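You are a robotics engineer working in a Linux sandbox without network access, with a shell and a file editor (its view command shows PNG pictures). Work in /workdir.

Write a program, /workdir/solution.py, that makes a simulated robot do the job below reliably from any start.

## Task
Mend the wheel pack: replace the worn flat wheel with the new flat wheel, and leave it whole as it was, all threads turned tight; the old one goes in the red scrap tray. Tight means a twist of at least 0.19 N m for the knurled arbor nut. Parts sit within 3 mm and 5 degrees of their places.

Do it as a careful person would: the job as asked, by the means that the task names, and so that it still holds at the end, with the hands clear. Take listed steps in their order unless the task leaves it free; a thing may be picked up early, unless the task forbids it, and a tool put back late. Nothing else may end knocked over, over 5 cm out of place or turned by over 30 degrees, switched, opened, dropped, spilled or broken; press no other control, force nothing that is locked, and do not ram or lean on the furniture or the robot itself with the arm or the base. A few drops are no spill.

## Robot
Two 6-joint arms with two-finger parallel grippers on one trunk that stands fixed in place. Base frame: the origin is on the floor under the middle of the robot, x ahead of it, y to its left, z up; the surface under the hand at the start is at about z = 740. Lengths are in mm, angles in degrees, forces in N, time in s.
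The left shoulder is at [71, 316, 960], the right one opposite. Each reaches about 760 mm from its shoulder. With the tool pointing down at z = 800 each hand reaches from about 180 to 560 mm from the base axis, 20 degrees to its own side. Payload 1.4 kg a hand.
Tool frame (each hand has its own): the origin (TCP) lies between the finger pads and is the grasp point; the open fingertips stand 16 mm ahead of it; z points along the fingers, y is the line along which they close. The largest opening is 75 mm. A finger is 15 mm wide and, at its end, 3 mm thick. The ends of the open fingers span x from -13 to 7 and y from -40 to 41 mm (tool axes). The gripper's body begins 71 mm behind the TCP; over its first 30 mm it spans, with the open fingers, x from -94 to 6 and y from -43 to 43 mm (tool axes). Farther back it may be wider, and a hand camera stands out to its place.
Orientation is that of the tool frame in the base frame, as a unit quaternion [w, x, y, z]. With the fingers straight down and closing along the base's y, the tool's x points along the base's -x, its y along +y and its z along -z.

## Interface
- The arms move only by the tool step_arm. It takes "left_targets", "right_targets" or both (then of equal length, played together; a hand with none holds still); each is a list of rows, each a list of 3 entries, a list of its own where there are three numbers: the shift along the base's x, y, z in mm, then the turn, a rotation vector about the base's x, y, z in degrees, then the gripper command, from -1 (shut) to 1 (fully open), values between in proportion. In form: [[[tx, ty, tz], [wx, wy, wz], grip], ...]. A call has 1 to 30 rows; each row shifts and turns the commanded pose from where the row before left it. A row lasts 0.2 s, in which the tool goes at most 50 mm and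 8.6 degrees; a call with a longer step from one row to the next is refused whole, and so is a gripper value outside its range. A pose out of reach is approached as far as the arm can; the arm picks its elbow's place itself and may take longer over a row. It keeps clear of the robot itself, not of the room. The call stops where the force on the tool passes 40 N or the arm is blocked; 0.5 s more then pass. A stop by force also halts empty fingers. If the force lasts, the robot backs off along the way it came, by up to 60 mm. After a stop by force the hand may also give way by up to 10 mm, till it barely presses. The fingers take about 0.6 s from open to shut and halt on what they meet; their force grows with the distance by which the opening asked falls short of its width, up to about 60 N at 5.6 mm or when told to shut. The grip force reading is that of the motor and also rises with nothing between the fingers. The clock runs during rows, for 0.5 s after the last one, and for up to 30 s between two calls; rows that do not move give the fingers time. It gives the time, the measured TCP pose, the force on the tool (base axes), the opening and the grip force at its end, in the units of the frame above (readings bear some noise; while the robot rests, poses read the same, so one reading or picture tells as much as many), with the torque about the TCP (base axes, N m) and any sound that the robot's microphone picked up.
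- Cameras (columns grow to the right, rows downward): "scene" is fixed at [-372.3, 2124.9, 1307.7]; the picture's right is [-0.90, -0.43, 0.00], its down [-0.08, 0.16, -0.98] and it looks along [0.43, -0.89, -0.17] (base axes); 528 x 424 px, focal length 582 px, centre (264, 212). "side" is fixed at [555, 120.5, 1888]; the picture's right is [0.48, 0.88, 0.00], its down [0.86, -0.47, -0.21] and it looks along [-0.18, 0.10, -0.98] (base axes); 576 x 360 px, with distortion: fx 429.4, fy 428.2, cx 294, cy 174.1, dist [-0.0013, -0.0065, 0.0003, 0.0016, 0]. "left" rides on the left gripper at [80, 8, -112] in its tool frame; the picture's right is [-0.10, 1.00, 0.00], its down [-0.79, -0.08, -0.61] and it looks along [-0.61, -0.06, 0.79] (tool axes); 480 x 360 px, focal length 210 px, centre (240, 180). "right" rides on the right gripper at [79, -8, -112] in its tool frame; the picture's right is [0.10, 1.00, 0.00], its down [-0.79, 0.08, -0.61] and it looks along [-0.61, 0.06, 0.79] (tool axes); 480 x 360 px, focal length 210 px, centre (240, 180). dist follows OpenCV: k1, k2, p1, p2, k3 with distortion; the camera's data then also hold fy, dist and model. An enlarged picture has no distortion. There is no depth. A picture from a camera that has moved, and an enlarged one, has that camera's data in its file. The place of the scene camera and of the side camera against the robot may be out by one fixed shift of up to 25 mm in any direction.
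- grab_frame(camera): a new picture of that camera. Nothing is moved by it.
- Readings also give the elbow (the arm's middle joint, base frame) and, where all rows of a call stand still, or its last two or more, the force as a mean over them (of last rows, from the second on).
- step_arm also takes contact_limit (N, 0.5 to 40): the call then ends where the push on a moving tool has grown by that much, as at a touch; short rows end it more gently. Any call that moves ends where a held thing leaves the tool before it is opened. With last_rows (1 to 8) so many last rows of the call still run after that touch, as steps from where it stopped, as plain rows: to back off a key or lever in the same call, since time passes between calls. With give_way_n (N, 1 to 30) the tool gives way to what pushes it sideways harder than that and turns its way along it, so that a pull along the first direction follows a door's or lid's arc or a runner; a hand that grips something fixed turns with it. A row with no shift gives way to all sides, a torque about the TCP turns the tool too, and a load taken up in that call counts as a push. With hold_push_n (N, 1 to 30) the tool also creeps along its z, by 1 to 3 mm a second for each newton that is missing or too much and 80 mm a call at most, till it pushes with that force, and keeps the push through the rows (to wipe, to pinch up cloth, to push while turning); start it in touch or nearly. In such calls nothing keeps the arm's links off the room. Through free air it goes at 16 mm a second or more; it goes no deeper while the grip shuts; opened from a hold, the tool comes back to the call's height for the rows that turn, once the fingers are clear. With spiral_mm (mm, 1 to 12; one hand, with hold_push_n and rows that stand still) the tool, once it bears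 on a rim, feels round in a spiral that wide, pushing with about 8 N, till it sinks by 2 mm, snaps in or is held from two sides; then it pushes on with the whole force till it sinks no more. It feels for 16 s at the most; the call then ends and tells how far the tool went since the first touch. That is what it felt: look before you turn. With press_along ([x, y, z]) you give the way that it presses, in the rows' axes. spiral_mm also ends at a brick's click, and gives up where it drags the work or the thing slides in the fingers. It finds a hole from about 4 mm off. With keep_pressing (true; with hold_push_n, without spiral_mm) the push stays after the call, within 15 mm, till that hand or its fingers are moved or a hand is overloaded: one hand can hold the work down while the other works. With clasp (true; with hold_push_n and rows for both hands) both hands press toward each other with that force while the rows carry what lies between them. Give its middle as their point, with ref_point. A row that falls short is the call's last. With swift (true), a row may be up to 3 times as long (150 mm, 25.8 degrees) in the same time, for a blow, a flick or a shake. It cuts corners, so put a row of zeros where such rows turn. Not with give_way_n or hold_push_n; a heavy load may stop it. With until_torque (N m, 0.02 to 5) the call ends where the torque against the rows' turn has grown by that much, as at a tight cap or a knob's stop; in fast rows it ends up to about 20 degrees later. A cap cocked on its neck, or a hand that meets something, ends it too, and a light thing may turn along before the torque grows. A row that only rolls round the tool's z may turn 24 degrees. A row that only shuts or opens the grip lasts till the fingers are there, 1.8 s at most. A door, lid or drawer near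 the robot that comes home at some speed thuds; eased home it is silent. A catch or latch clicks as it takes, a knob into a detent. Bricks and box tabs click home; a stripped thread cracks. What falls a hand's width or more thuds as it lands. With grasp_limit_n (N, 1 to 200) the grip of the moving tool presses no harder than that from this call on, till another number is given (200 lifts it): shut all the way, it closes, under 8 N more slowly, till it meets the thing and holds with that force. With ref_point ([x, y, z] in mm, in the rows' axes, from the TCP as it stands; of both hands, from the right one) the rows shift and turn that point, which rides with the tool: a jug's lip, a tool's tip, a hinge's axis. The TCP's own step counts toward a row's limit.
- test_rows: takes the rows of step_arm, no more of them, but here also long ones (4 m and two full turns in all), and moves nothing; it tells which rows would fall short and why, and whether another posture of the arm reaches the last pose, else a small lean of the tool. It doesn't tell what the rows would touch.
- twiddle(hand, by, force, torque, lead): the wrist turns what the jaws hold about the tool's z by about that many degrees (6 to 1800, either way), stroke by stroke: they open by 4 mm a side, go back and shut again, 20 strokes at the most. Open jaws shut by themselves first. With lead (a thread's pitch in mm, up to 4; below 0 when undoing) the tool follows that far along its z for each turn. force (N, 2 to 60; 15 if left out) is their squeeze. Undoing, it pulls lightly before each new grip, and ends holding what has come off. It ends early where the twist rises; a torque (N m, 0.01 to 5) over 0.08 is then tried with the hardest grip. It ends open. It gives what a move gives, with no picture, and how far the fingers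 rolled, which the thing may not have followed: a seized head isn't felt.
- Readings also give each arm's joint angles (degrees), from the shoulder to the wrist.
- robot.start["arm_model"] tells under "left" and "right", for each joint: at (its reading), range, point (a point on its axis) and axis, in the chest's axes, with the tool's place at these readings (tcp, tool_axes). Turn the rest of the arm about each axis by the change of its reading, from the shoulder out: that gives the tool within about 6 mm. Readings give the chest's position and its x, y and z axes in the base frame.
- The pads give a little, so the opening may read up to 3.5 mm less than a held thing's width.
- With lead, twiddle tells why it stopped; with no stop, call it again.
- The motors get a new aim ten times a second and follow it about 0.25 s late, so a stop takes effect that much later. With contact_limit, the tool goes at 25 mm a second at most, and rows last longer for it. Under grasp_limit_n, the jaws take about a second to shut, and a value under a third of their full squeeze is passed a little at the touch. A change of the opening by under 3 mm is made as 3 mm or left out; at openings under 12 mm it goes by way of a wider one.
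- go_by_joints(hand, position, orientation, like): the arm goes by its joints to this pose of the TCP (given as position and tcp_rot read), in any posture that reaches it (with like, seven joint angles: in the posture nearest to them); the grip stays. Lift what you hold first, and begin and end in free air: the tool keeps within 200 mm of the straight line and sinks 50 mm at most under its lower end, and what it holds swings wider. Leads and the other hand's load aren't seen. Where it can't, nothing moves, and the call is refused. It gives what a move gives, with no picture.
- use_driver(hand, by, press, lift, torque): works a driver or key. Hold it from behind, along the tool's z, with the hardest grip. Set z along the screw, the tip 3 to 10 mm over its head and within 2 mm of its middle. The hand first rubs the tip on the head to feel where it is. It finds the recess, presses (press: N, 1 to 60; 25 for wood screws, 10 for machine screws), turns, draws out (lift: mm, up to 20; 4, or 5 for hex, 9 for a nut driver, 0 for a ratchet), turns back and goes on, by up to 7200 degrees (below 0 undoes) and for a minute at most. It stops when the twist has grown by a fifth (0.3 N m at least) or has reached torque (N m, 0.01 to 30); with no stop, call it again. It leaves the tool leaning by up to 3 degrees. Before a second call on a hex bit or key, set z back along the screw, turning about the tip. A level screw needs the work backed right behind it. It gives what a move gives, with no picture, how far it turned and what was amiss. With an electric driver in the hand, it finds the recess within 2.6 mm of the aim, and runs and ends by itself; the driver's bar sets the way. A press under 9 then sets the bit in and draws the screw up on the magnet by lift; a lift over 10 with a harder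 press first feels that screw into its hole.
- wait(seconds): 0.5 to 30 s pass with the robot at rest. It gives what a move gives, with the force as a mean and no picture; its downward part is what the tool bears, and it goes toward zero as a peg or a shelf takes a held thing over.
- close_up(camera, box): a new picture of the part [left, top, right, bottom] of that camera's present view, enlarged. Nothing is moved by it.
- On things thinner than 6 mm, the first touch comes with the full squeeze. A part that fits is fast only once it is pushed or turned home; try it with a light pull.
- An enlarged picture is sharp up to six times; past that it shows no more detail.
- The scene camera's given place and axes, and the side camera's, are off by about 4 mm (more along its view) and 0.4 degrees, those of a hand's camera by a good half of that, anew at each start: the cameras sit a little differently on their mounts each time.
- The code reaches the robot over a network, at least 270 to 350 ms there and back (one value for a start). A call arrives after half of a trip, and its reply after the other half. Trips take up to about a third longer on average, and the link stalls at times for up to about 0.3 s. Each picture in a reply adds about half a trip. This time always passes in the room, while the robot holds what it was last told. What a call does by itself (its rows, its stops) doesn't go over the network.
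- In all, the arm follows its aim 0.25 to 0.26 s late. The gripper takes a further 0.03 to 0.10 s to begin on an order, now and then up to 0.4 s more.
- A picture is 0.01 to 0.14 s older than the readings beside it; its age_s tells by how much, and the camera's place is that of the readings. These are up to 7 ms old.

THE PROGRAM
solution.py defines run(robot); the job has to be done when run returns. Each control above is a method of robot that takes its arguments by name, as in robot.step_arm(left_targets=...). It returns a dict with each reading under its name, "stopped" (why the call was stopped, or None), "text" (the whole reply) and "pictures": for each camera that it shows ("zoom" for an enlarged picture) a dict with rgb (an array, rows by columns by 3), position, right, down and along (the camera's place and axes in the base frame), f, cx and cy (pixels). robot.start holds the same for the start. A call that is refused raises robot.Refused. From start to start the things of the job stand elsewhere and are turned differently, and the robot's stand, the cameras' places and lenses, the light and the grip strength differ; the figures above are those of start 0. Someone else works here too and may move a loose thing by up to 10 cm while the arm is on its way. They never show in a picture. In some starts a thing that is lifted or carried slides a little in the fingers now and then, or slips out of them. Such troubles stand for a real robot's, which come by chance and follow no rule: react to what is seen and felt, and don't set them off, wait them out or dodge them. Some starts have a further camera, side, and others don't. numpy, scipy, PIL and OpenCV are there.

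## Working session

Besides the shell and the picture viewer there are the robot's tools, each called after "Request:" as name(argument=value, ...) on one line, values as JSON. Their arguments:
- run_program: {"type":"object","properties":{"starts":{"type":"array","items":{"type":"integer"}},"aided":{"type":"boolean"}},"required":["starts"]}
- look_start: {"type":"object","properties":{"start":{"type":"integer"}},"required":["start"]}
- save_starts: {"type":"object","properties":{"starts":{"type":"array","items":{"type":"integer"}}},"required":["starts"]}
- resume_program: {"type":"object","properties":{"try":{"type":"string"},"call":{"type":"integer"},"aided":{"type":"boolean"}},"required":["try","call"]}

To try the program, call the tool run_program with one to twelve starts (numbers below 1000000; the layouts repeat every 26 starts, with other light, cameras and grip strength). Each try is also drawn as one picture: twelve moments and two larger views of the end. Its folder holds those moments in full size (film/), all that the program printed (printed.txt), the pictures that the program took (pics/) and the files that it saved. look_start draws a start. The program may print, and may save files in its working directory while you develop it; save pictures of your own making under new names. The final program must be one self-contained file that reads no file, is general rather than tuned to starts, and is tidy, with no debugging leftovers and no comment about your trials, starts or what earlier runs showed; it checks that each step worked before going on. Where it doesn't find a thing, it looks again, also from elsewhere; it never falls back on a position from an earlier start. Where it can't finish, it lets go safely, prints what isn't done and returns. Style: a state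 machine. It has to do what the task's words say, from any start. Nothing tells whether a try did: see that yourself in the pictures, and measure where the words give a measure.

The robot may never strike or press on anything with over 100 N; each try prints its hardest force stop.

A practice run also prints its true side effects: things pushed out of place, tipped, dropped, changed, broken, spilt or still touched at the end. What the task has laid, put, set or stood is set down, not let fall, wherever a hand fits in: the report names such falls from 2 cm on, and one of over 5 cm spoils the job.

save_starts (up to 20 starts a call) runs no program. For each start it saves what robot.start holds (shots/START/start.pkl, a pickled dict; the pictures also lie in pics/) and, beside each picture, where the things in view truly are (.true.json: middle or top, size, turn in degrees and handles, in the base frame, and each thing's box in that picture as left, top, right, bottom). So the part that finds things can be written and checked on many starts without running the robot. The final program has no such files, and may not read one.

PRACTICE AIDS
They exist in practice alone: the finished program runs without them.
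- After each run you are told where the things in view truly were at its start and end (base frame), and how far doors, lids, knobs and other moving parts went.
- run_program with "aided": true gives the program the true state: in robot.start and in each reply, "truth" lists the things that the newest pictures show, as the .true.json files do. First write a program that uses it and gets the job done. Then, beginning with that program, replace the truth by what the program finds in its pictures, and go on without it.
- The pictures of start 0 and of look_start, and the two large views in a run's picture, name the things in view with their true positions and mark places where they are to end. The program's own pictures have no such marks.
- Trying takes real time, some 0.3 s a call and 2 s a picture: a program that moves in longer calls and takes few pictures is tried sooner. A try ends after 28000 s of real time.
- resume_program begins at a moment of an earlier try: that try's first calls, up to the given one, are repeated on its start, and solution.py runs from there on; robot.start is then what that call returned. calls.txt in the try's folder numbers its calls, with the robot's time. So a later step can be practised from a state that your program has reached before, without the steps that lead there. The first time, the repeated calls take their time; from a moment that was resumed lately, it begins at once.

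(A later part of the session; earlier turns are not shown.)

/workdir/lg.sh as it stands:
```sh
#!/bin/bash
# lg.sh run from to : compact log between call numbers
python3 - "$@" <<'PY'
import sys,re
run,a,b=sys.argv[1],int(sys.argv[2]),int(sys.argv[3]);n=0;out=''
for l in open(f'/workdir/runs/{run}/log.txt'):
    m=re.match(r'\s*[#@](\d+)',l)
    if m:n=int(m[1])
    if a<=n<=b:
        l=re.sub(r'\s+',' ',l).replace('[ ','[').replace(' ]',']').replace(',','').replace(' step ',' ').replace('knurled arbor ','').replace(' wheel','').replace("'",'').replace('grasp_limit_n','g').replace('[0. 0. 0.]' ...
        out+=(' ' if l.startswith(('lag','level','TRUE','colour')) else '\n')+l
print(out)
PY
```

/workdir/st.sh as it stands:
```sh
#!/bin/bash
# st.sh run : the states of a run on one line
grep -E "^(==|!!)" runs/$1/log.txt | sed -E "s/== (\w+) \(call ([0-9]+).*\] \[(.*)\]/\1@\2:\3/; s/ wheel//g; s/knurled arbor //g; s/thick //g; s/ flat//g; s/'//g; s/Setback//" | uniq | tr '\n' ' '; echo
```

```bash
cd /workdir && cat src/50_job.py
```

```text
# --------------------------------------------------------------------------
# The job. Each state is a method that does one step, checks it and gives
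# the next state.
# --------------------------------------------------------------------------

LEAN = 18.0
NUT_LEAN = 15.0
STEEPEST_AT_ARBOR = 27.0
STEEPEST = 48.0
NUT_LOOSE = ARBOR_TOP - 1       # the level at which the nut rests on the thread's tip
TIGHT = 0.19
TIGHTEN_TO = TIGHT + 0.4        # the reading also holds the wrist's own friction
MEETING = (430, 0, TABLE + 225)     # where one hand passes a part to the other
MOST_SETBACKS = 8               # in a row
MOST_STEPS = 250
PATIENCE = 2200.0               # seconds
TIPS = [pose(UP * tip / 2, turn(turn([0, 0, a]) @ [tip, 0, 0])) for tip, every in ((14, 60), (28, 45)) for a in range(0, 360, every)]


def grip_on(part, T, heading, lean):
    """The tool's pose for gripping a part at T by its hub; a wheel that lies upside down, between its bore and its rim."""
    R = attitude(heading, lean)
    tip = np.array([np.interp(lean, [LEAN, 45], [-4.0, 0.0]), 0, part.grip_level])
    if upside_down(T):
        T = part.overturned(T)
        if part.is_wide:
            tip = np.array([tip[0] - 0.5, READY_OPENING / 2 + 2, part.height - 12])
    return unspun(T) @ pose(turn([0, 0, heading]) @ tip - R @ FINGERTIP, R)


def holding_at(hand, T, heading):
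    """The tool's pose that brings the held part to lie at T, with this heading."""
    in_hand = hand.part.overturned(hand.in_hand) if hand.holds_upside_down else hand.in_hand
    R = FINGERS_DOWN @ turn_onto(in_hand[:3, 2], -UP)
    R = turn([0, 0, heading - heading_of(R)]) @ R
    return unspun(T) @ pose(-R @ in_hand[:3, 3], R)


class Job:
    def __init__(self, robot):
        self.robot = robot
        self.hands = [Hand(robot, "left"), Hand(robot, "right")]
        self.main = self.hands[0]       # the hand that works at the arbor
        self.table = TableMap()
        self.stand = None               # the stand's pose
        self.stack = list(WORN_PACK)    # the parts on the arbor, lowest first
        self.places = {}                # the poses of the loose things
        self.strays = {}                # where each part that got away was last
        self.fallen = set()             # the parts that have been dropped
        self.sweep = {-1: 95, 1: 95}    # how far the main hand can turn the nut to either side
        self.missed_grips = []          # the grips on the table that have failed since the last good one
        self.calibrated = set()
        self.twist = 0.0                # the twist that the nut has been given
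        self.scrapped = self.misthreaded = self.inspected = False
        self.steps = self.setbacks = self.false_starts = 0

    def run(self, state):
        while state:
            self.steps += 1
            try:
                following = state()
            except (Setback, self.robot.Refused) as setback:
                print(f"Setback in {state.__name__}: {setback}.")
                self.setbacks += 1
                following = self.recover if self.setbacks < 2 * MOST_SETBACKS else self.report
            else:
                if state not in (self.plan, self.recover, self.survey):
                    self.setbacks = 0
            state = following

    # ---- States ----------------------------------------------------------

    def survey(self):
        """Finds the pack, the tray and every part that should lie on the table, and maps the table."""
        for hand in self.hands:
            if hand not in self.calibrated:
                self.calibrate(hand)
        self.stand = self.search(stand_with(self.stack))
        self.main = self.nearest_hand(self.stand)
        for thing in self.missing():
            if thing.is_round and not self.table.top.any():
                self.map_table()
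            self.places[thing] = self.search(thing)
        self.map_table()
        return self.plan

    def plan(self):
        """Chooses the next step from where the things are."""
        hand = self.carrier()
        if self.setbacks >= MOST_SETBACKS or self.steps > MOST_STEPS or max(h.time for h in self.hands) > PATIENCE:
            return self.give_up
        if hand and self.setbacks >= 2:
            return self.set_down
        if hand and hand.holds_upside_down:
            return self.turn_over
        if hand and hand.part is WORN and TRAY in self.places and self.heading_for_tray(hand) is not None:
            return self.scrap
        if hand is self.main and hand.part is self.next_on_arbor() and self.holds_squarely(hand):
            return self.slip_on
        if hand:
            return self.set_down
        if self.strays:
            return self.trace
        if self.missing() or not self.table.top.any():
            return self.survey
        if self.in_the_way():
            return self.pick_up
        if WORN in self.stack or (NUT in self.stack and self.misthreaded):
            return self.unscrew if NUT in self.stack else self.pull_off
        if NUT in self.stack and self.twist < TIGHTEN_TO:
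            return self.screw_on
        return self.pick_up if self.loose_parts() else self.inspect

    def unscrew(self):
        """Turns the nut off, stroke by stroke, till a light pull lifts it."""
        hand = self.main
        self.twist = 0.0
        start, end = self.go_to_nut()
        for _ in range(int(10 * 360 / (end - start))):
            level = self.grip_nut(start)
            hand.move(*self.arc(level, end, PITCH))
            level = min(NUT_LOOSE, level + PITCH * (end - start) / 360)
            if (level > NUT_LOOSE - 1.0 or self.misthreaded) and hand.pulls_free():
                self.misthreaded = False
                self.lift_off(NUT_LEAN)
                return self.plan
            self.swing_round(level, start)
        raise Setback("the nut doesn't come off")

    def pull_off(self):
        """Lifts the topmost part off the arbor."""
        hand, heading = self.main, self.go_over_arbor(LEAN)
        hand.move(self.grip_on_arbor(self.top_level() + 3, heading, LEAN), step=12)
        self.close_on(hand, self.stack[-1], lambda: self.grip_on_arbor(self.top_level(), heading, LEAN))
        self.lift_off(LEAN)
        return self.plan

    def set_down(self):
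        """Lays the held part on the table: where the other hand reaches it too, if that has to carry it on."""
        hand = self.carrier()
        part, taker = hand.part, self.user_of(hand.part)
        for _ in range(4):
            choice = (taker is not hand and self.free_place(hand, taker)) or self.free_place(hand)
            if not choice:
                raise Setback(f"no room for the {part.name}")
            place, heading = choice
            self.travel(hand, holding_at(hand, standing(place, 40), heading))
            hand.study_load()
            if self.is_bare(hand, place):
                break
        else:
            raise Setback(f"no bare place for the {part.name}")
        self.places[part] = self.lay(hand, standing(place), heading)
        self.relocate(hand, part, 12)
        return self.plan

    def scrap(self):
        """Lays the worn wheel in the middle of the tray."""
        hand = self.carrier()
        heading, expected = self.heading_for_tray(hand), self.places[TRAY]
        far, near = (turn([0, 0, heading]) @ offset for offset in ([-35, 0, 55], [-20, 0, 38]))
        self.travel(hand, holding_at(hand, shifted(expected, far), heading))
        hand.study_load()
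        for span, offset in ((40, near), (10, UP * 32)):
            if apart(self.relocate(hand, TRAY, span), expected) > 25:
                return self.plan
            hand.move(holding_at(hand, shifted(self.places[TRAY], offset), heading), step=15)
        self.lay(hand, shifted(self.places[TRAY], UP * TRAY_FLOOR), heading)
        self.check_scrapped()
        return self.plan

    def pick_up(self):
        """Takes the part that is due from the table, with the hand that needs it if that one reaches it."""
        part = self.in_the_way() or self.next_from_table()
        choice = self.choose_grip(part)
        if not choice:
            del self.places[part]
            self.missed_grips.clear()
            raise Setback(f"the {part.name} is out of reach")
        hand, heading, lean = choice
        hand.jaws = READY_OPENING
        expected = self.places[part]
        self.travel(hand, self.within_reach(hand, shifted(grip_on(part, expected, heading, lean), UP * 65)))
        for span, height in ((45, 22), (10, 1)):
            if apart(self.relocate(hand, part, span), expected) > 25:
                return self.plan
            hand.move(shifted(grip_on(part, self.places[part], heading, lean), UP * height), step=10)
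        self.missed_grips.append(choice)
        self.close_on(hand, part, lambda: grip_on(part, self.relocate(hand, part, 6), heading, lean))
        self.missed_grips.clear()
        place = self.places.pop(part)
        hand.part, hand.in_hand = part, inverse(grip_on(part, place, heading, lean)) @ place
        self.table.vacate(place[:3, 3], part.radius + 10)
        hand.move(shifted(hand.pose, UP * 36), step=8)
        hand.study_load()
        return self.plan

    def turn_over(self):
        """Holds an upside-down part out sideways; the other hand takes it from the far side and turns it upright."""
        giver = self.carrier()
        taker, part, side = self.other(giver), giver.part, giver.outward
        axis = turn([0, 0, -12 * side]) @ [0, side, 0]
        self.go_beside_meeting(giver)
        self.travel(giver, holding_at(giver, pose(MEETING, turn_onto(UP, axis)), 85 * side))
        offered = giver.held

        def grip(distance=0):
            return shifted(grip_on(part, offered, -30 * side, LEAN), -axis * distance)

        def sight_grip(span, distance=0):
            nonlocal offered
            seen, support = taker.look_at(part, offered, span).find(part, offered, span, sway=8.0)
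            if support < 0.5:
                raise Setback(f"the {part.name} doesn't show in the {giver.side} hand")
            offered = seen
            return grip(distance)

        taker.jaws = READY_OPENING
        self.travel(taker, grip(70), alone=False)
        try:
            for span, distance in ((45, 28), (10, 1)):
                taker.move(sight_grip(span, distance), step=10)
            self.close_on(taker, part, lambda: sight_grip(6))
        except Setback:
            taker.let_go()
            taker.move(grip(70), step=10)
            self.go_beside_meeting(giver)
            raise
        giver.let_go()
        taker.part, taker.in_hand = part, inverse(grip()) @ offered
        giver.move(shifted(giver.pose, axis * 60), step=10)
        self.go_beside_meeting(taker)
        taker.study_load()
        return self.plan

    def slip_on(self):
        """Lines the held part up with the arbor and lowers it to its seat; the nut goes onto the thread's tip."""
        hand, part = self.main, self.main.part
        heading = self.stroke()[1] - 25 if part is NUT else hand.bearing(self.stand)
        seat = NUT_LOOSE if part is NUT else top_of(self.stack)
        self.travel(hand, holding_at(hand, self.on_arbor(ARBOR_TOP + 18), heading))
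        hand.study_load()
        self.sight_stand(self.stack, 20)
        self.line_up(ARBOR_TOP + 4, heading, 0.7 if part is NUT else 1.1)
        self.push_down(seat, heading)
        if part is NUT:
            return self.start_thread
        hand.let_go()
        self.stack.append(part)
        hand.move(shifted(hand.pose, UP * 15), step=10)
        self.top_level()
        return self.plan

    def start_thread(self):
        """Gives the nut its first stroke under a light push, and lets go only if the thread has taken.

        Both faces of the nut look alike: if it fails twice, it counts as upside down.
        """
        hand = self.main
        headings = np.arange(heading_of(hand.pose), self.stroke()[0], -6)
        hand.move(*[holding_at(hand, self.on_arbor(NUT_LOOSE - 4), heading) for heading in headings])
        threaded = hand.pose
        if hand.pulls_free():
            self.false_starts += 1
            if self.false_starts % 2 == 0:
                hand.in_hand = NUT.overturned(hand.in_hand)
            raise Setback("the nut's thread didn't take")
        hand.move(threaded)
        hand.let_go()
        self.stack.append(NUT)
        return self.plan

    def screw_on(self):
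        """Runs the nut down its thread till it is near its seat or gets stiff."""
        end, start = self.go_to_nut(clockwise=True)
        lead, seat = PITCH * (start - end) / 360, top_of(self.stack[:-1])
        for _ in range(int(10 * 360 / (start - end))):
            level = self.grip_nut(start)
            if level < seat + lead + 0.5 or self.main.move(*self.arc(level, end, PITCH), until_torque=0.35):
                return self.tighten
            self.swing_round(level - lead, start)
        self.misthreaded = True
        raise Setback("the nut doesn't run down its thread")

    def tighten(self):
        """Turns the gripped nut home in short steps, feeling the twist after each."""
        hand, (end, start), seat = self.main, self.stroke(), top_of(self.stack[:-1])
        level = self.top_level()
        for _ in range(6):
            while heading_of(hand.pose) > end + 10 and hand.torque < TIGHTEN_TO:
                step = 10 if hand.torque < TIGHT else 2
                hand.move(*self.arc(level, heading_of(hand.corrected(hand.aim)) - step), swing=4)
            twist = hand.torque
            hand.let_go()
            if twist >= TIGHTEN_TO:
                break
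            self.swing_round(level, start)
            level = self.grip_nut(start)
        self.misthreaded = twist < TIGHTEN_TO or self.top_level() > seat + 1.0
        if self.misthreaded:
            raise Setback("the nut doesn't get tight on its seat")
        self.twist = twist
        return self.plan

    def inspect(self):
        """Looks the mended pack and the tray over, and leaves the hands clear."""
        hand = self.main
        self.go_over_arbor(LEAN)
        if self.top_level() > top_of(self.stack[:-1]) + 1.5:
            self.twist = 0.0
            raise Setback("the nut is off its seat")
        self.check_scrapped()
        for hand in self.hands:
            self.withdraw(hand)
        self.inspected = True
        return self.report

    def recover(self):
        """After a setback: notes a part that got away, opens empty jaws and lifts the hands clear."""
        for hand in self.hands:
            if hand.part and not hand.has_hold:
                self.fallen.add(hand.part)
                self.strays[hand.part], hand.part = pose(hand.held[:3, 3]), None
            if hand.jaws == 0 and not hand.part:
                hand.let_go()
            lowest = hand.held if hand.part else hand.pose @ pose(FINGERTIP)
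            at_arbor = self.stand is not None and apart(lowest, self.stand) < 30
< truncated lines 328-528 >
...hing] = seen
        return seen

    def is_bare(self, hand, place):
        """Whether the table shows bare round the held part as it hovers over this place."""
        view = hand.look()
        edges, shown = self.table.lay_out(view, view.sharp_edges(), 0, hand.load)
        edges &= ndimage.binary_erosion(shown, iterations=2) & (self.table.distance(place) < max(hand.part.radius, FINGER_ROOM) + 4)
        if edges.sum() < 4:
            return True
        self.table.bare &= ~ndimage.binary_dilation(edges, iterations=3)
        return False

    def check_scrapped(self):
        self.scrapped = False
        last = self.places.pop(TRAY)
        tray = self.look_closely(TRAY, last)
        if tray is None:
            raise Setback("the tray isn't where it was")
        self.places[TRAY] = tray
        wheel = self.recognise(self.nearest_hand(last), WORN, [shifted(tray, UP * TRAY_FLOOR)], 20)
        if wheel is None or apart(wheel, tray) > 30 or tilt(wheel) > 8:
            self.strays[WORN] = tray
            raise Setback("the worn wheel doesn't lie flat in the tray")
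        self.scrapped = True

    def sight_stand(self, parts, span, others=()):
        """Corrects the main hand's readings by the stand with these parts on it. Gives the view."""
        hand, shape = self.main, stand_with(parts)
        as_read = hand.pose @ inverse(hand.read) @ self.stand
        for guess, width, sway in ((self.stand, span, 2.0), (self.stand, 40, 5.0), (as_read, 40, 5.0)):
            view = hand.look_at(stand_with(self.stack), guess, width)
            seen, support = view.find(shape, guess, width, hand.load + list(others), sway=sway)
            if support > shape.good_fit:
                hand.trim(seen, self.stand)
                view.camera = hand.pose @ hand.mount
                return view
        raise Setback("the pack doesn't look as it should")

    def top_level(self):
        """The height over the table of the topmost part, which has to show on its seat or its thread."""
        part, seat = self.stack[-1], top_of(self.stack[:-1])
        if part is NUT:
            view = self.sight_stand(self.stack[:-1], 8, [(NUT, self.on_arbor(z)) for z in (seat, ARBOR_TOP)])
        else:
            view = self.sight_stand(self.stack, 8)
        levels = np.arange(seat - 1.6, (NUT_LOOSE if part is NUT else seat) + 1.7, 0.2)
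        level, support = best_of((z, view.support(part, inverse(view.camera) @ self.on_arbor(z), (), 0.9)) for z in levels)
        if support < part.good_fit or not view.has_colour(part, self.on_arbor(level)):
            self.strays[self.stack.pop()] = self.on_arbor(seat)
            raise Setback(f"the {part.name} doesn't show in its place on the arbor")
        return level

    def is_seated(self, part):
        """Whether a part that got away has dropped into its place on the arbor. If so, it counts to the stack."""
        below = list(self.stack)
        try:
            self.stack = below + [part]
            self.go_over_arbor(LEAN)
            self.top_level()
        except Setback:
            self.stack = below
        return part in self.stack

    # ---- Choosing places and grips ---------------------------------------

    def headroom(self, goal, heights):
        """How far the fingers and the camera stay above the things on the table at this pose."""
        fingers, camera = apply(goal, FINGER_POINTS), apply(goal, CAMERA_POINTS)
        under = self.table.at(heights, fingers)
        gaps = np.r_[(fingers[:, 2] - under)[under > 0], camera[:, 2] - self.table.at(heights, camera)]
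        return gaps.min() - TABLE

    def suits(self, hand, goal, heights, spare):
        return (self.headroom(goal, heights) > spare and hand.margin(goal) > spare
                and hand.margin(shifted(goal, UP * 45)) > spare / 2)

    def stances(self, hand, part, T, steepest, heights, spare):
        """The headings and leans with which the hand can grip the part at T, the least lean first."""
        if norm(T[:2, 3] - hand.arm.base[:2]) < 530 + 4 * steepest:
            for lean in np.arange(NUT_LEAN if part is NUT else LEAN, steepest + 1, 3):
                for heading in hand.bearing(T) + np.array([0, 15, -15, 30, -30, 50, -50, 75, -75]):
                    if self.suits(hand, grip_on(part, T, heading, lean), heights, spare):
                        yield heading, lean

    def choose_grip(self, part):
        """The hand, heading and lean for a loose part: its user's if possible, and with room to spare. Else None."""
        user = self.user_of(part)
        other = self.other(user)
        things = [(thing, T) for thing, T in self.things() if thing is not TRAY or part.radius < FINGER_ROOM]
        options = [(user, STEEPEST_AT_ARBOR, 24), (user, STEEPEST_AT_ARBOR, 12), (user, STEEPEST, 12), (other, STEEPEST, 24)]
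        options += [(other, STEEPEST, 12)] + [(hand, STEEPEST, berth) for berth in (8, 4, 0) for hand in (user, other)]
        for hand, steepest, berth in options:
            heights = self.table.heights(things, berth, without=part)
            for heading, lean in self.stances(hand, part, self.places[part], steepest, heights, berth / 2):
                if not any(h is hand and abs(heading - a) < 35 and abs(lean - b) < 7 for h, a, b in self.missed_grips):
                    return hand, heading, lean
        return None

    def heading_for(self, hand, T, heights, spare=10):
        """A heading with which the hand can lay its part at T, or None."""
        headings = hand.bearing(T) + np.array([0, 15, -15, 30, -30, 50, -50])
        return next((h for h in headings if self.suits(hand, holding_at(hand, T, h), heights, spare)), None)

    def heading_for_tray(self, hand):
        return self.heading_for(hand, self.places[TRAY], self.table.heights(self.things(), 12, without=TRAY), 4)

    def free_place(self, hand, taker=None):
        """A bare place for the held part, and the heading to lay it with. The taker has to reach it too."""
        part, things = hand.part, self.things()
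        spare = self.table.room(things) - max(part.radius, FINGER_ROOM)
        heights = self.table.heights(things, 20)
        wish = np.array([400.0, 0.0]) if taker else hand.arm.base[:2] + [380, hand.outward * 130]
        cost = self.table.distance(wish) - 4 * np.minimum(spare, 30) + 500 * (spare < 14)
        usable = (spare > 6) & np.all([self.table.distance(h.arm.base) < 620 for h in (hand, taker or hand)], 0)
        usable[np.any(np.indices(usable.shape) % 4, 0)] = False
        for place in self.table.xy[usable][np.argsort(cost[usable])][:150]:
            heading = self.heading_for(hand, standing(place), heights)
            if heading is not None and (not taker or any(self.stances(taker, part, standing(place), STEEPEST_AT_ARBOR, heights, 12))):
                return place, heading
        return None

    # ---- Moving ----------------------------------------------------------

    def withdraw(self, hand):
        self.travel(hand, self.lookouts(hand)[0], alone=False)

    def go_beside_meeting(self, hand):
        """Takes the held part to a pose from which the wrist can swing it to the meeting place."""
        self.travel(hand, holding_at(hand, pose(np.add(MEETING, [0, 100 * hand.outward, -75])), 25 * hand.outward))

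    def travel(self, hand, goal, alone=True):
        """Goes to the goal above whatever stands between, keeping a held part low. The other hand makes way first."""
        if alone:
            self.withdraw(self.other(hand))
        start = hand.pose
        way, rotation = way_between(start, goal)
        if norm(way) < 45 and norm(rotation) < 8 and goal[2, 3] > TABLE + 220:
            return
        heights, underside = np.minimum(self.table.heights(self.things(), 28), 150), hand.underside()
        count = int(max(norm(way) / 24, norm(rotation) / 8)) + 2
        path = [stepped(start, share * way, share * rotation) for share in np.linspace(0, 1, count)]
        levels = []
        for T in path:
            points = apply(T, underside)
            clear = T[2, 3] + 18 + (TABLE + self.table.at(heights, points) - points[:, 2]).max()
            levels.append(max(clear, min(start[2, 3], goal[2, 3]) if hand.part else T[2, 3]))
        levels = ndimage.maximum_filter1d(levels, 3)
        levels = np.minimum(np.maximum.accumulate(levels), np.maximum.accumulate(levels[::-1])[::-1])
        path = [self.within_reach(hand, shifted(T, UP * (level - T[2, 3]))) for T, level in zip(path, levels)]
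        hand.move(*path, goal, step=28 if hand.part else 40)

    def within_reach(self, hand, T):
        """T, with the fingers leaning out, or else drawn toward the shoulder, as far as it takes to reach it."""
        outward = unit((T[:3, 3] - hand.arm.base) * [1, 1, 0])
        options = (stepped(T, -outward * max(0, 6 * (k - 4)), np.cross(outward, UP) * 2 * min(k, 4)) for k in range(25))
        return next((option for option in options if hand.margin(option) > 1), T)

    def close_on(self, hand, part, sight_grip):
        """Looks and corrects till the open jaws stand round the hub, then shuts them."""
        for attempt in range(6):
            grip = sight_grip()
            off = grip[:3, 3] - hand.pose[:3, 3]
            if norm(off / [1.6, 1.6, 1.0]) < 1 + 0.3 * attempt:
                if hand.shut():
                    return
                break
            if norm(off) > 10:
                break
            hand.move(grip, fine=True)
        raise Setback(f"no hold on the {part.name}")

    def lay(self, hand, T, heading):
        """Lowers the held part at T till it bears, lets go and lifts the hand. Gives the part's pose."""
        hand.move(holding_at(hand, shifted(T, UP * 16), heading), step=10)
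        lag, lift = min(hand.lag[2], 2), hand.lift
        for depth in range(0, 32, 4):
            hand.move(holding_at(hand, shifted(T, -UP * depth), heading), step=4)
            if hand.lag[2] > lag + 3.5 or hand.lift > lift + 12:
                break
        else:
            raise Setback(f"the {hand.part.name} meets nothing to rest on")
        laid = hand.held
        hand.let_go()
        hand.move(shifted(hand.pose, UP * 30), step=12)
        return laid

    # ---- Work at the arbor -----------------------------------------------

    def on_arbor(self, level):
        return standing(self.stand[:3, 3], level)

    def grip_on_arbor(self, level, heading, lean):
        return grip_on(self.stack[-1], self.on_arbor(level), heading, lean)

    def go_over_arbor(self, lean):
        """Brings the open jaws over the arbor, and gives their heading."""
        hand, heading = self.main, self.main.bearing(self.stand)
        hand.jaws = READY_OPENING
        level = ARBOR_TOP + (26 if NUT in self.stack else 10)
        self.travel(hand, self.within_reach(hand, self.grip_on_arbor(level, heading, lean)))
        return heading

    def lift_off(self, lean):
        """Draws the gripped part up and clear of the arbor."""
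        hand = self.main
        hand.part = self.stack.pop()
        hand.in_hand = inverse(grip_on(hand.part, pose(), 0, lean))
        hand.move(shifted(hand.pose, UP * (TABLE + ARBOR_TOP + 8 - hand.held[2, 3])), step=6)
        hand.move(holding_at(hand, self.on_arbor(ARBOR_TOP + 16), hand.bearing(self.stand)))
        hand.study_load()
        self.sight_stand(self.stack, 8)

    def sight_load(self):
        """The pose of the held part, measured against the stand."""
        self.main.study_load()
        self.sight_stand(self.stack, 6)
        return self.main.held

    def line_up(self, level, heading, tolerance):
        """Brings the held part onto the arbor's axis at this level."""
        hand = self.main
        for attempt in range(7):
            shift, rotation = way_between(hand.pose, holding_at(hand, self.on_arbor(level), heading))
            hand.move(stepped(hand.pose, shift * (1.0 if attempt < 2 else 0.6), rotation), step=5, fine=True)
            held = self.sight_load()
            if apart(held, self.stand) < tolerance + 0.2 * attempt and tilt(held) < 1.5 + 0.2 * attempt:
                return
        raise Setback(f"the {hand.part.name} doesn't line up with the arbor")

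    def push_down(self, seat, heading):
        """Lowers the held part along the arbor to its seat."""
        hand = self.main
        level = hand.held[2, 3] - TABLE
        for _ in range(7):
            entering = level > SHOULDER - 3
            hand.move(holding_at(hand, self.on_arbor(max(seat - 3, level - (12 if entering else 20))), heading), step=3, fine=level > SHOULDER + 2)
            before, level = level, self.sight_load()[2, 3] - TABLE
            blocked = level > before - 2
            if level < seat + (4.0 if blocked else 1.5):
                return
            if blocked:
                break
        raise Setback(f"the {hand.part.name} doesn't go down the arbor")

    def stroke(self):
        """The least and the greatest heading at which the main hand reaches the nut with ease."""
        hand, bearing = self.main, self.main.bearing(self.stand)
        for way in self.sweep:
            while self.sweep[way] > 30 and any(
                    hand.margin(grip_on(NUT, self.on_arbor(level), bearing + way * self.sweep[way], NUT_LEAN)) < 5
                    for level in (SHOULDER, ARBOR_TOP + 8)):
                self.sweep[way] -= 5
        return [bearing + way * sweep for way, sweep in self.sweep.items()]

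    def go_to_nut(self, clockwise=False):
        """Sets the open jaws round the nut, ready for a stroke. Gives the stroke's ends."""
        hand = self.main
        if apart(hand.pose, self.stand) > 12 or hand.pose[2, 3] > TABLE + ARBOR_TOP + 25:
            heading = self.go_over_arbor(NUT_LEAN)
            hand.move(self.grip_on_arbor(self.top_level() + 2, heading, NUT_LEAN), step=10)
        level, ends = self.top_level(), self.stroke()
        self.swing_round(level + 1, ends[clockwise])
        return ends

    def arc(self, level, end, pitch=0.0, swing=8.0):
        """Grips on the nut from the hand's heading to another, rising with the thread's pitch."""
        start = heading_of(self.main.corrected(self.main.aim))
        headings = np.linspace(start, end, int(abs(end - start) / swing) + 2)[1:]
        return [self.grip_on_arbor(level + pitch * (h - start) / 360, h, NUT_LEAN) for h in headings]

    def grip_nut(self, heading):
        """Grips the nut, and gives its level."""
        level = self.top_level()
        self.main.move(self.grip_on_arbor(level, heading, NUT_LEAN))
        if not self.main.shut():
            raise Setback("no hold on the nut")
        return level

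    def swing_round(self, level, heading):
        """Opens the jaws and takes them round the nut to this heading."""
        hand = self.main
        if hand.lag[2] < -3:
            hand.move(hand.pose)
        hand.jaws = READY_OPENING + 6
        hand.move(*self.arc(level, heading, swing=14), swing=20, first=1, swift=True)
```

```bash
cd /workdir && sed -n 320,532p src/50_job.py
```

```text
        for hand in self.hands:
            if hand.part and not hand.has_hold:
                self.fallen.add(hand.part)
                self.strays[hand.part], hand.part = pose(hand.held[:3, 3]), None
            if hand.jaws == 0 and not hand.part:
                hand.let_go()
            lowest = hand.held if hand.part else hand.pose @ pose(FINGERTIP)
            at_arbor = self.stand is not None and apart(lowest, self.stand) < 30
            rise = TABLE + (ARBOR_TOP + 18 if at_arbor else 45) - lowest[2, 3]
            if rise > 0:
                hand.move(self.within_reach(hand, shifted(hand.pose, UP * rise)), step=6)
        return self.survey if self.setbacks % 3 == 0 and not self.carrier() and not self.strays else self.plan

    def trace(self):
        """Looks for a thing that got away. A part that has dropped onto the arbor is taken off again."""
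        thing, last = next(iter(self.strays.items()))
        seated = thing.is_round and apart(last, self.stand) < 80 and self.is_seated(thing)
        seen = None if seated else self.look_closely(thing, last)
        del self.strays[thing]
        if seated:
            return self.unscrew if thing is NUT else self.pull_off
        if seen is not None:
            self.places[thing] = seen
        return self.plan

    def give_up(self):
        """Lays down what is still held and takes the hands away."""
        hand = self.carrier()
        if hand:
            place, heading = self.free_place(hand) or (hand.held[:2, 3], heading_of(hand.pose))
            rest = standing(place, self.table.at(self.table.heights(self.things(), 20), place))
            self.travel(hand, holding_at(hand, shifted(rest, UP * 40), heading))
            self.lay(hand, rest, heading)
        for hand in self.hands:
            self.withdraw(hand)
        return self.report

    def report(self):
        undone = [f"the {part.name} isn't on the arbor" for part in MENDED_PACK if part not in self.stack]
        undone += ["the nut hasn't been tightened"] * (self.twist < TIGHTEN_TO)
        undone += ["the worn wheel isn't in the scrap tray"] * (not self.scrapped)
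        undone += ["the last check is missing"] * (not self.inspected)
        if undone:
            print("Not done: " + "; ".join(undone) + ".")
        else:
            print(f"Done: the pack is mended, its nut read {self.twist:.2f} N m, and the worn wheel is in the tray.")

    # ---- What is where ---------------------------------------------------

    def other(self, hand):
        return self.hands[1 - self.hands.index(hand)]

    def carrier(self):
        return next((hand for hand in self.hands if hand.part), None)

    def nearest_hand(self, T):
        return min(self.hands, key=lambda hand: norm(hand.arm.base[:2] - T[:2, 3]))

    def user_of(self, part):
        """The hand that has to bring this part to its last place."""
        return self.nearest_hand(self.places[TRAY]) if part is WORN and TRAY in self.places else self.main

    def holds_squarely(self, hand):
        """Whether the part sits in the fingers at a lean that suits the work at the arbor."""
        return angle_between(hand.in_hand[:3, 2], attitude(0, LEAN + 2)[2]) < 12

    def loose_parts(self):
        """The parts that are neither on the arbor, in a hand nor scrapped."""
        taken = self.stack + [hand.part for hand in self.hands] + [WORN] * self.scrapped
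        return [part for part in MENDED_PACK + [WORN] if part not in taken]

    def missing(self):
        return [thing for thing in [TRAY] + self.loose_parts() if thing not in self.places]

    def next_on_arbor(self):
        return None if WORN in self.stack or NUT in self.stack else MENDED_PACK[len(self.stack)]

    def next_from_table(self):
        """The worn wheel is scrapped at once if the tray's hand reaches it, else after the pack is mended."""
        if not self.scrapped and self.user_of(WORN) in (self.choose_grip(WORN) or ()):
            return WORN
        return self.next_on_arbor() or WORN

    def lies_free(self, thing, T):
        """Whether the thing lies flat at T, on nothing but the table."""
        return tilt(T) < 10 and abs(T[2, 3] - TABLE) < 35 and all(
            apart(T, where) > thing.radius + min(other.radius, 60) - 5
            for other, where in self.things() if other.name != thing.name)

    def in_the_way(self):
        """A part that has come to lie on or against something else, and can be gripped there."""
        for part in self.loose_parts():
            if not self.lies_free(part, self.places[part]) and self.choose_grip(part):
                if not any(apart(self.places[part], T) < part.radius + other.radius and T[2, 3] > self.places[part][2, 3] + 2
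                           for other, T in self.places.items() if other is not TRAY):
                    return part
        return None

    def things(self):
        fixed = [] if self.stand is None else [(stand_with(self.stack), self.stand)]
        return fixed + list(self.places.items())

    def blockers(self, hand, thing):
        """What may stand between the hand's camera and this thing."""
        return hand.load + [(other, T) for other, T in self.things() if other.name != thing.name and other is not TRAY]

    # ---- Looking ---------------------------------------------------------

    def lookouts(self, hand):
        """Poses from which the hand's camera overlooks the table. The hand rests in the first."""
        return [pose([x, hand.outward * y, z], attitude(hand.outward * heading, lean)) for x, y, z, heading, lean in
                ((300, 320, 1020, -12, 24), (250, 370, 1000, 8, 8), (330, 220, 1010, -35, 22), (420, 260, 1000, -10, 26),
                 (350, 320, 1010, 25, 24))]

    def calibrate(self, hand):
        """Learns how the hand's camera sits, and how it renders the table's colour."""
        for lookout in self.lookouts(hand):
            self.travel(hand, lookout)
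            if hand.find_own_fingers():
                hand.wood = hand.look().tone_of_wood()
                self.calibrated.add(hand)
                return
        raise Setback(f"the {hand.side} camera doesn't show its fingers")

    def overview(self, hand, lookout):
        """The view from a lookout, put right by the pack or the tray, whichever is on the hand's side."""
        self.travel(hand, lookout)
        landmark, known = self.things()[0] if hand is self.main else (TRAY, self.places[TRAY])
        seen = self.recognise(hand, landmark, [known], 50)
        if seen is not None:
            hand.take_bearing(seen, known)
        return hand.look()

    def map_table(self):
        views = [self.overview(hand, lookout) for hand in self.hands for lookout in self.lookouts(hand)[1::-1]]
        self.table.draw(views, self.things())

    def search(self, thing):
        """Looks for a thing all over the table, from one lookout after another, and makes sure of it from near by."""
        for lookouts in zip(*map(self.lookouts, self.hands)):
            for hand, lookout in zip(self.hands, lookouts):
                self.travel(hand, lookout)
                seen = self.spot(hand, thing)
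                if seen is not None:
                    seen = self.look_closely(thing, seen)
                if seen is not None:
                    return seen
        raise Setback(f"the {thing.name} is nowhere to be seen")

    def look_closely(self, thing, last):
        """Looks for a thing round the place where it was last, from three sides. Gives its pose, or None."""
        hand = self.nearest_hand(last)
        hand.jaws = FULL_OPENING
        for heading in hand.bearing(last) + np.array([0, 50, -50]):
            over = standing(last[:3, 3], 195)[:3, 3] - turn([0, 0, heading]) @ [100, 0, 0]
            self.travel(hand, self.within_reach(hand, pose(over, attitude(heading, LEAN))))
            seen = self.spot(hand, thing, last, 40)
            if seen is not None:
                return seen
        return None

    def spot(self, hand, thing, last=None, span=0):
        """The pose of a thing, from where the hand is, or None. One that lies free also corrects the hand's readings."""
        for guesses, width in self.guesses(hand, thing, last, span):
            seen = self.recognise(hand, thing, guesses, width)
            if seen is not None:
                return hand.level_by(seen) if not thing.is_round or self.lies_free(thing, seen) else seen
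        return None

    def guesses(self, hand, thing, last, span):
        """How a thing may lie: as it lay last; else where its colour shows, flat, raised or tipped."""
        if last is not None:
            yield [last] if hand.part else thing.spun(last, 90), span
        view = hand.look()
        places = [standing(place) for place in self.table.likely_places(view, thing, self.blockers(hand, thing), last)]
        for place in places[:6 if thing.is_round else 3]:
            yield thing.spun(place, 12), 35
        if last is not None and thing.is_round:
            for place in [place for place in places if apart(place, last) < 250][:3]:
                ray = view.camera[:3, 3] - place[:3, 3]
                yield [place @ tip for tip in TIPS] + [shifted(place, ray * rise / ray[2]) for rise in (25, 50, 75, 100)], 40

    def recognise(self, hand, thing, guesses, span):
        """The pose of the thing near one of the guesses, or None."""
        def merit(fit):
            return fit[1] - 0.12 * upside_down(fit[0])  # an underside has few edges, so it fits more readily

        view, others = hand.look_at(thing, guesses[0], span), self.blockers(hand, thing)
        if thing.by_outline:
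            view.keep_outlines(thing.colour)
        if thing in self.fallen and thing.is_wide:
            guesses = guesses + [thing.overturned(T) for T in guesses]
        fit = max((view.find(thing, T, span, others, sway=8.0 if span > 30 else 4.0) for T in guesses), key=merit)
        if span > 10:
            fit = view.find(thing, fit[0], 8, others)
        seen = fit[0]
        likely = abs(tilt(seen) - 90) > 40 and -50 < seen[2, 3] - TABLE < 140 and self.table.at(self.table.ground, seen[:3, 3])
        return seen if likely and merit(fit) > thing.good_fit and view.has_colour(thing, seen, others) else None

    def relocate(self, hand, thing, span):
        """Looks anew at a loose thing, which someone may have moved, and gives its pose."""
        last = self.places.pop(thing)
        seen = self.spot(hand, thing, last, span)
        if seen is None or apart(seen, last) > 25:
            self.table.vacate(last[:3, 3], thing.radius + 10)
        if seen is None:
            self.strays[thing] = last
            raise Setback(f"the {thing.name} isn't where it was")
        self.places[thing] = seen
        return seen

    def is_bare(self, hand, place):
        """Whether the table shows bare round the held part as it hovers over this place."""
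```

```bash
cd /workdir && for s in 216 218 219 223; do echo "--- $s"; ./st.sh 024_start$s | cut -c1-2800; done
```

```text
--- 216
survey@0: unscrew@45: set_down@128:nut pull_off@139: set_down@150:dish !!  set_down (the dish slipped out of the left hand) recover@151:dish trace@153: pull_off@157: set_down@170:spacer pull_off@181: set_down@192:bevel !!  set_down (the bevel slipped out of the left hand) recover@193:bevel trace@195: survey@235: !!  survey (the bevel is nowhere to be seen) recover@336: survey@336: !!  survey (the bevel is nowhere to be seen) recover@437: survey@437: !!  survey (the bevel is nowhere to be seen) recover@538: survey@538: !!  survey (the bevel is nowhere to be seen) recover@639: survey@639: !!  survey (the bevel is nowhere to be seen) recover@740: survey@740: !!  survey (the bevel is nowhere to be seen) recover@841: survey@841: !!  survey (the bevel is nowhere to be seen) recover@942: survey@942: !!  survey RuntimeError(dev cap) 
--- 218
survey@0: unscrew@44: set_down@117:nut !!  set_down (the nut slipped out of the left hand) recover@118:nut trace@120: unscrew@122: !!  unscrew ("the left hand didnt get there: stopped in row 12 (left hand): the held thing left the tool; the commanded pose is now the measured one") recover@131: unscrew@134: !!  unscrew ("the left hand didnt get there: stopped in row 12 (left hand): the held thing left the tool; the commanded pose is now the measured one") recover@143: unscrew@146: !!  unscrew ("the nut doesnt show in its place on the arbor") recover@159: trace@160: pull_off@171: set_down@183:dish !!  set_down (the dish slipped out of the left hand) recover@184:dish trace@186: pull_off@190: set_down@203:spacer pull_off@214: set_down@225:bevel !!  set_down (the bevel slipped out of the left hand) recover@226:bevel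 trace@228: pick_up@232: set_down@243:bevel pull_off@253: set_down@264:worn pick_up@273: scrap@285:worn pick_up@301: slip_on@315:new !!  slip_on ("the new doesnt line up with the arbor") recover@339:new slip_on@340:new !!  slip_on ("the new doesnt line up with the arbor") recover@364:new set_down@365:new pick_up@375: slip_on@386:new !!  slip_on ("the new doesnt line up with the arbor") recover@410:new slip_on@411:new !!  slip_on ("the new doesnt line up with the arbor") recover@435:new set_down@436:new pick_up@447: slip_on@458:new !!  slip_on ("the new doesnt line up with the arbor") recover@482:new slip_on@483:new !!  slip_on ("the new doesnt line up with the arbor") recover@507:new set_down@508:new pick_up@518: slip_on@533:new !!  slip_on ("the new doesnt line up with the arbor") recover@557:new slip_on@558:new !!  slip_on ("the new doesnt line up with the arbor") recover@582:new set_down@583:new pick_up@594: slip_on@605:new !!  slip_on ("the new doesnt line up with the arbor") recover@629:new slip_on@630:new !!  slip_on ("the new doesnt line up with the arbor") recover@654:new set_down@655:new pick_up@666: slip_on@677:new !!  slip_on ("the new doesnt line up with the arbor") recover@701:new slip_on@702:new !!  slip_on ("the new doesnt line up with the arbor") recover@726:new set_down@727:new pick_up@737: slip_on@750:new !!  slip_on ("the new doesnt line up with the arbor") recover@774:new slip_on@775:new !!  slip_on ("the new doesnt line up with the arbor") recover@799:new set_down@800:new pick_up@811: slip_on@822:new !!  slip_on ("the new doesnt line up with the arbor") recover@846:new slip_on@847:new !!  slip_on ("the new doesnt line up with the arbor") recover@871:new set_down@872:new pick_up@883: slip_on@896:new !!  slip_on ("the new doesnt line up with the arbor")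 recover@920:new slip_on@921:new !!  slip_on ("the new doesnt line up with the arbor") recover@945:new set_down@946:new pick_up@957: slip_on@970:new !!  slip_on ("the new doesn
--- 219
survey@0: unscrew@44: set_down@122:nut pull_off@134: set_down@145:dish pull_off@156: set_down@167:spacer !!  set_down (the spacer slipped out of the left hand) recover@168:spacer trace@170: pull_off@172: set_down@183:spacer pull_off@195: set_down@206:bevel pull_off@217: set_down@228:worn !!  set_down (the worn slipped out of the left hand) recover@229:worn trace@231: pick_up@239: pick_up@242: !!  pick_up (no hold on the worn) recover@259: 
--- 223
survey@0: unscrew@45: set_down@143:nut pull_off@154: set_down@165:dish pull_off@176: set_down@187:spacer pull_off@198: set_down@209:bevel pull_off@219: set_down@230:worn pick_up@240: scrap@252:worn pick_up@268: set_down@279:new !!  set_down (the new slipped out of the right hand) recover@280:new trace@282: pick_up@284: set_down@295:new pick_up@305: slip_on@317:new pick_up@345: pick_up@349: !!  pick_up (no hold on the bevel) recover@357: 
```

```bash
cd /workdir && ./lg.sh 024_start218 313 340 | cut -c1-330
```

```text
#313 t550 l n2 0 0 {g: 50.0} -> [490.5 276.3 769.5] F [2.0 -1.0 2.1] T [0.03 0.0 0.04] w 39.2 51.2 lag [-4.6 -1. -0.7] [-0.19 1.32 -0.03]
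#314 t551 l n5 [-4.6 -1. 35.3] [-0.2 1.3 0.] -> [484.0 275.4 801.2] F [-0.7 0.1 -3.0] T [0.02 -0.04 -0.01] w 39.2 51.9 lag [-6.5 -0.9 -4.3] [0.2 1.75 -0.12]
@315 find new flat span 5 s=0.76 at [487.29 272.47 771.77] d [1.23 -0.09 0.53] rot [-0. -1.28 -0.] TRUE new flat [485.0 276.0 781.0] 81.0 2 [769.0 794.0]
== slip_on (call 315 cpu 53) [] [new flat]
#316 t556 l n13 [-41.1 140.3 100.9] [-0.3 -0.4 19.7] -> [442.7 415.4 903.2] F [-4.2 -0.6 -5.2] T [-0.04 0.03 -0.02] w 39.2 51.9 lag [-6.7 -1.2 -3.2] [-0.5 1.79 0.05]
@317 find new flat span 5 s=0.79 at [446.21 413.72 873.8] d [0.01 -0.04 -0.] rot [0.07 -0.05 -0.] TRUE new flat [445.0 414.0 884.0] 101.0 2 [871.0 896.0]
@318 find pack span 20 s=0.76 at [453.63 417.41 740.8] d [-0.13 2.39 0.8] rot [1. 0.26 -0.15]
#319 t558 l n3 [4.6 0.8 -10.1] [0.9 0.3 -0.1] -> [447.0 416.1 894.0] F [-6.9 -1.1 -2.1] T [-0.01 0.04 -0.04] w 39.2 52.7 lag [-7. -1.3 -2.3] [-0.94 1.78 0.02]
@320 find new flat span 5 s=0.79 at [449.99 414.28 863.98] d [-0. 0. -0.01] rot [0.01 0.01 -0.] TRUE new flat [449.0 414.0 875.0] 101.0 2 [862.0 887.0]
@321 find pack span 6 s=0.77 at [453.68 414.89 739.9] d [-0.08 -0.12 -0.1] rot [0.03 -0.01 0.07]
#322 t561 l n1 [-0.1 0.2 -1.2] [0. 0. 0.1] -> [446.7 416.6 893.3] F [-0.2 0.3 -1.1] T [0.0 -0.01 -0.04] w 39.2 51.8 lag [-7.2 -1. -1.8] [-0.95 1.67 0.03]
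@323 find new flat span 5 s=0.79 at [450.09 414.78 863.11] d [-0. 0. 0.] rot [0.01 -0. -0.] TRUE new flat [449.0 414.0 874.0] 101.0 2 [861.0 886.0]
@324 find pack span 6 s=0.77 at [453.57 415.5 739.84] d [-0.2 0.49 -0.16] rot [0.02 0.05 0.04]
#325 t563 l n1 [-1.2 0.2 -0.2] 0 -> [445.7 415.9 891.6] F [3.1 1.3 -1.4] T [-0.03 0.04 -0.05] w 39.2 52.5 lag [-7. -1.9 -3.3] [-0.96 1.78 0.03]
@326 find new flat span 5 s=0.79 at [448.82 414.16 861.58] d 0 rot [-0. -0.01 0.] TRUE new flat [448.0 414.0 872.0] 101.0 2 [859.0 885.0]
@327 find pack span 6 s=0.77 at [453.71 415.18 740.22] d [-0.05 0.17 0.22] rot [-0.02 -0.02 -0.03]
#328 t566 l n1 [-0.6 0.4 0.9] 0 -> [445.6 416.7 892.2] F [0.9 -0.3 -2.5] T [0.0 -0.03 -0.03] w 39.2 51.8 lag [-6.5 -1.5 -3.6] [-0.96 1.78 0.03]
@329 find new flat span 5 s=0.79 at [448.76 414.41 862.25] d [0. 0. -0.] rot [0. -0. -0.] TRUE new flat [448.0 414.0 872.0] 101.0 2 [860.0 885.0]
@330 find pack span 6 s=0.77 at [453.61 415.55 740.41] d [-0.15 0.53 0.41] rot [0.03 -0.1 0.11]
#331 t568 l n1 [-0.3 0.4 0.6] [0. -0.1 0.1] -> [445.7 416.7 892.3] F [1.6 0.7 -2.9] T [0.03 -0.01 0.02] w 39.2 52.0 lag [-6.1 -1.9 -4.1] [-0.96 1.88 -0.07]
@332 find new flat span 5 s=0.79 at [449.26 413.98 861.99] d [-0. -0. -0.] rot [0.01 0.01 -0.] TRUE new flat [448.0 414.0 873.0] 101.0 2 [860.0 885.0]
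@333 find pack span 6 s=0.78 at [453.8 415. 739.9] d [0.04 -0.02 -0.1] rot [0.04 0.05 -0.01]
#334 t571 l n1 [0.2 0.3 0.5] [0.1 0.1 0.] -> [445.7 416.9 893.6] F [4.7 1.8 -1.0] T [-0.01 0.0 0.0] w 39.2 51.5 lag [-6.3 -2. -3.3] [-0.53 1.51 -0.22]
@335 find new flat span 5 s=0.79 at [448.15 414.46 863.16] d [-0. -0. 0.] rot [0. 0. -0.] TRUE new flat [447.0 415.0 874.0] 101.0 1 [862.0 886.0]
@336 find pack span 6 s=0.76 at [453.76 414.19 739.83] d [-0. -0.83 -0.17] rot [-0.02 0.04 -0.11]
#337 t573 l n1 [-0.4 -0.2 -0.2] [0. 0. -0.1] -> [444.7 417.1 893.5] F [2.6 1.7 -1.9] T [-0.05 -0.02 -0.01] w 39.2 51.7 lag [-6.9 -1.6 -3.2] [-0.56 1.62 -0.01]
@338 find new flat span 5 s=0.79 at [447.94 415.14 863.31] d [-0. -0. 0.] rot [0. 0. -0.] TRUE new flat [447.0 415.0 874.0] 101.0 1 [862.0 886.0]
@339 find pack span 6 s=0.77 at [453.7 415.09 740.] d [-0.06 0.07 -0.] rot [-0.01 0. 0.02]
!! slip_on Setback("the new flat doesnt line up with the arbor")
== recover (call 339 cpu 56) [] [new flat]
#340 t576 l n3 [-7.1 -2. 10.7] [-0.4 1.6 0.] -> [438.1 415.4 903.5] F [-2.1 0.0 -3.8] T [0.02 -0.06 -0.03] w 38.9 51.9 lag [-6.4 -1.3 -3.9] [-0.61 1.46 0.1]
== slip_on (call 340 cpu 56) [] [new flat]
```

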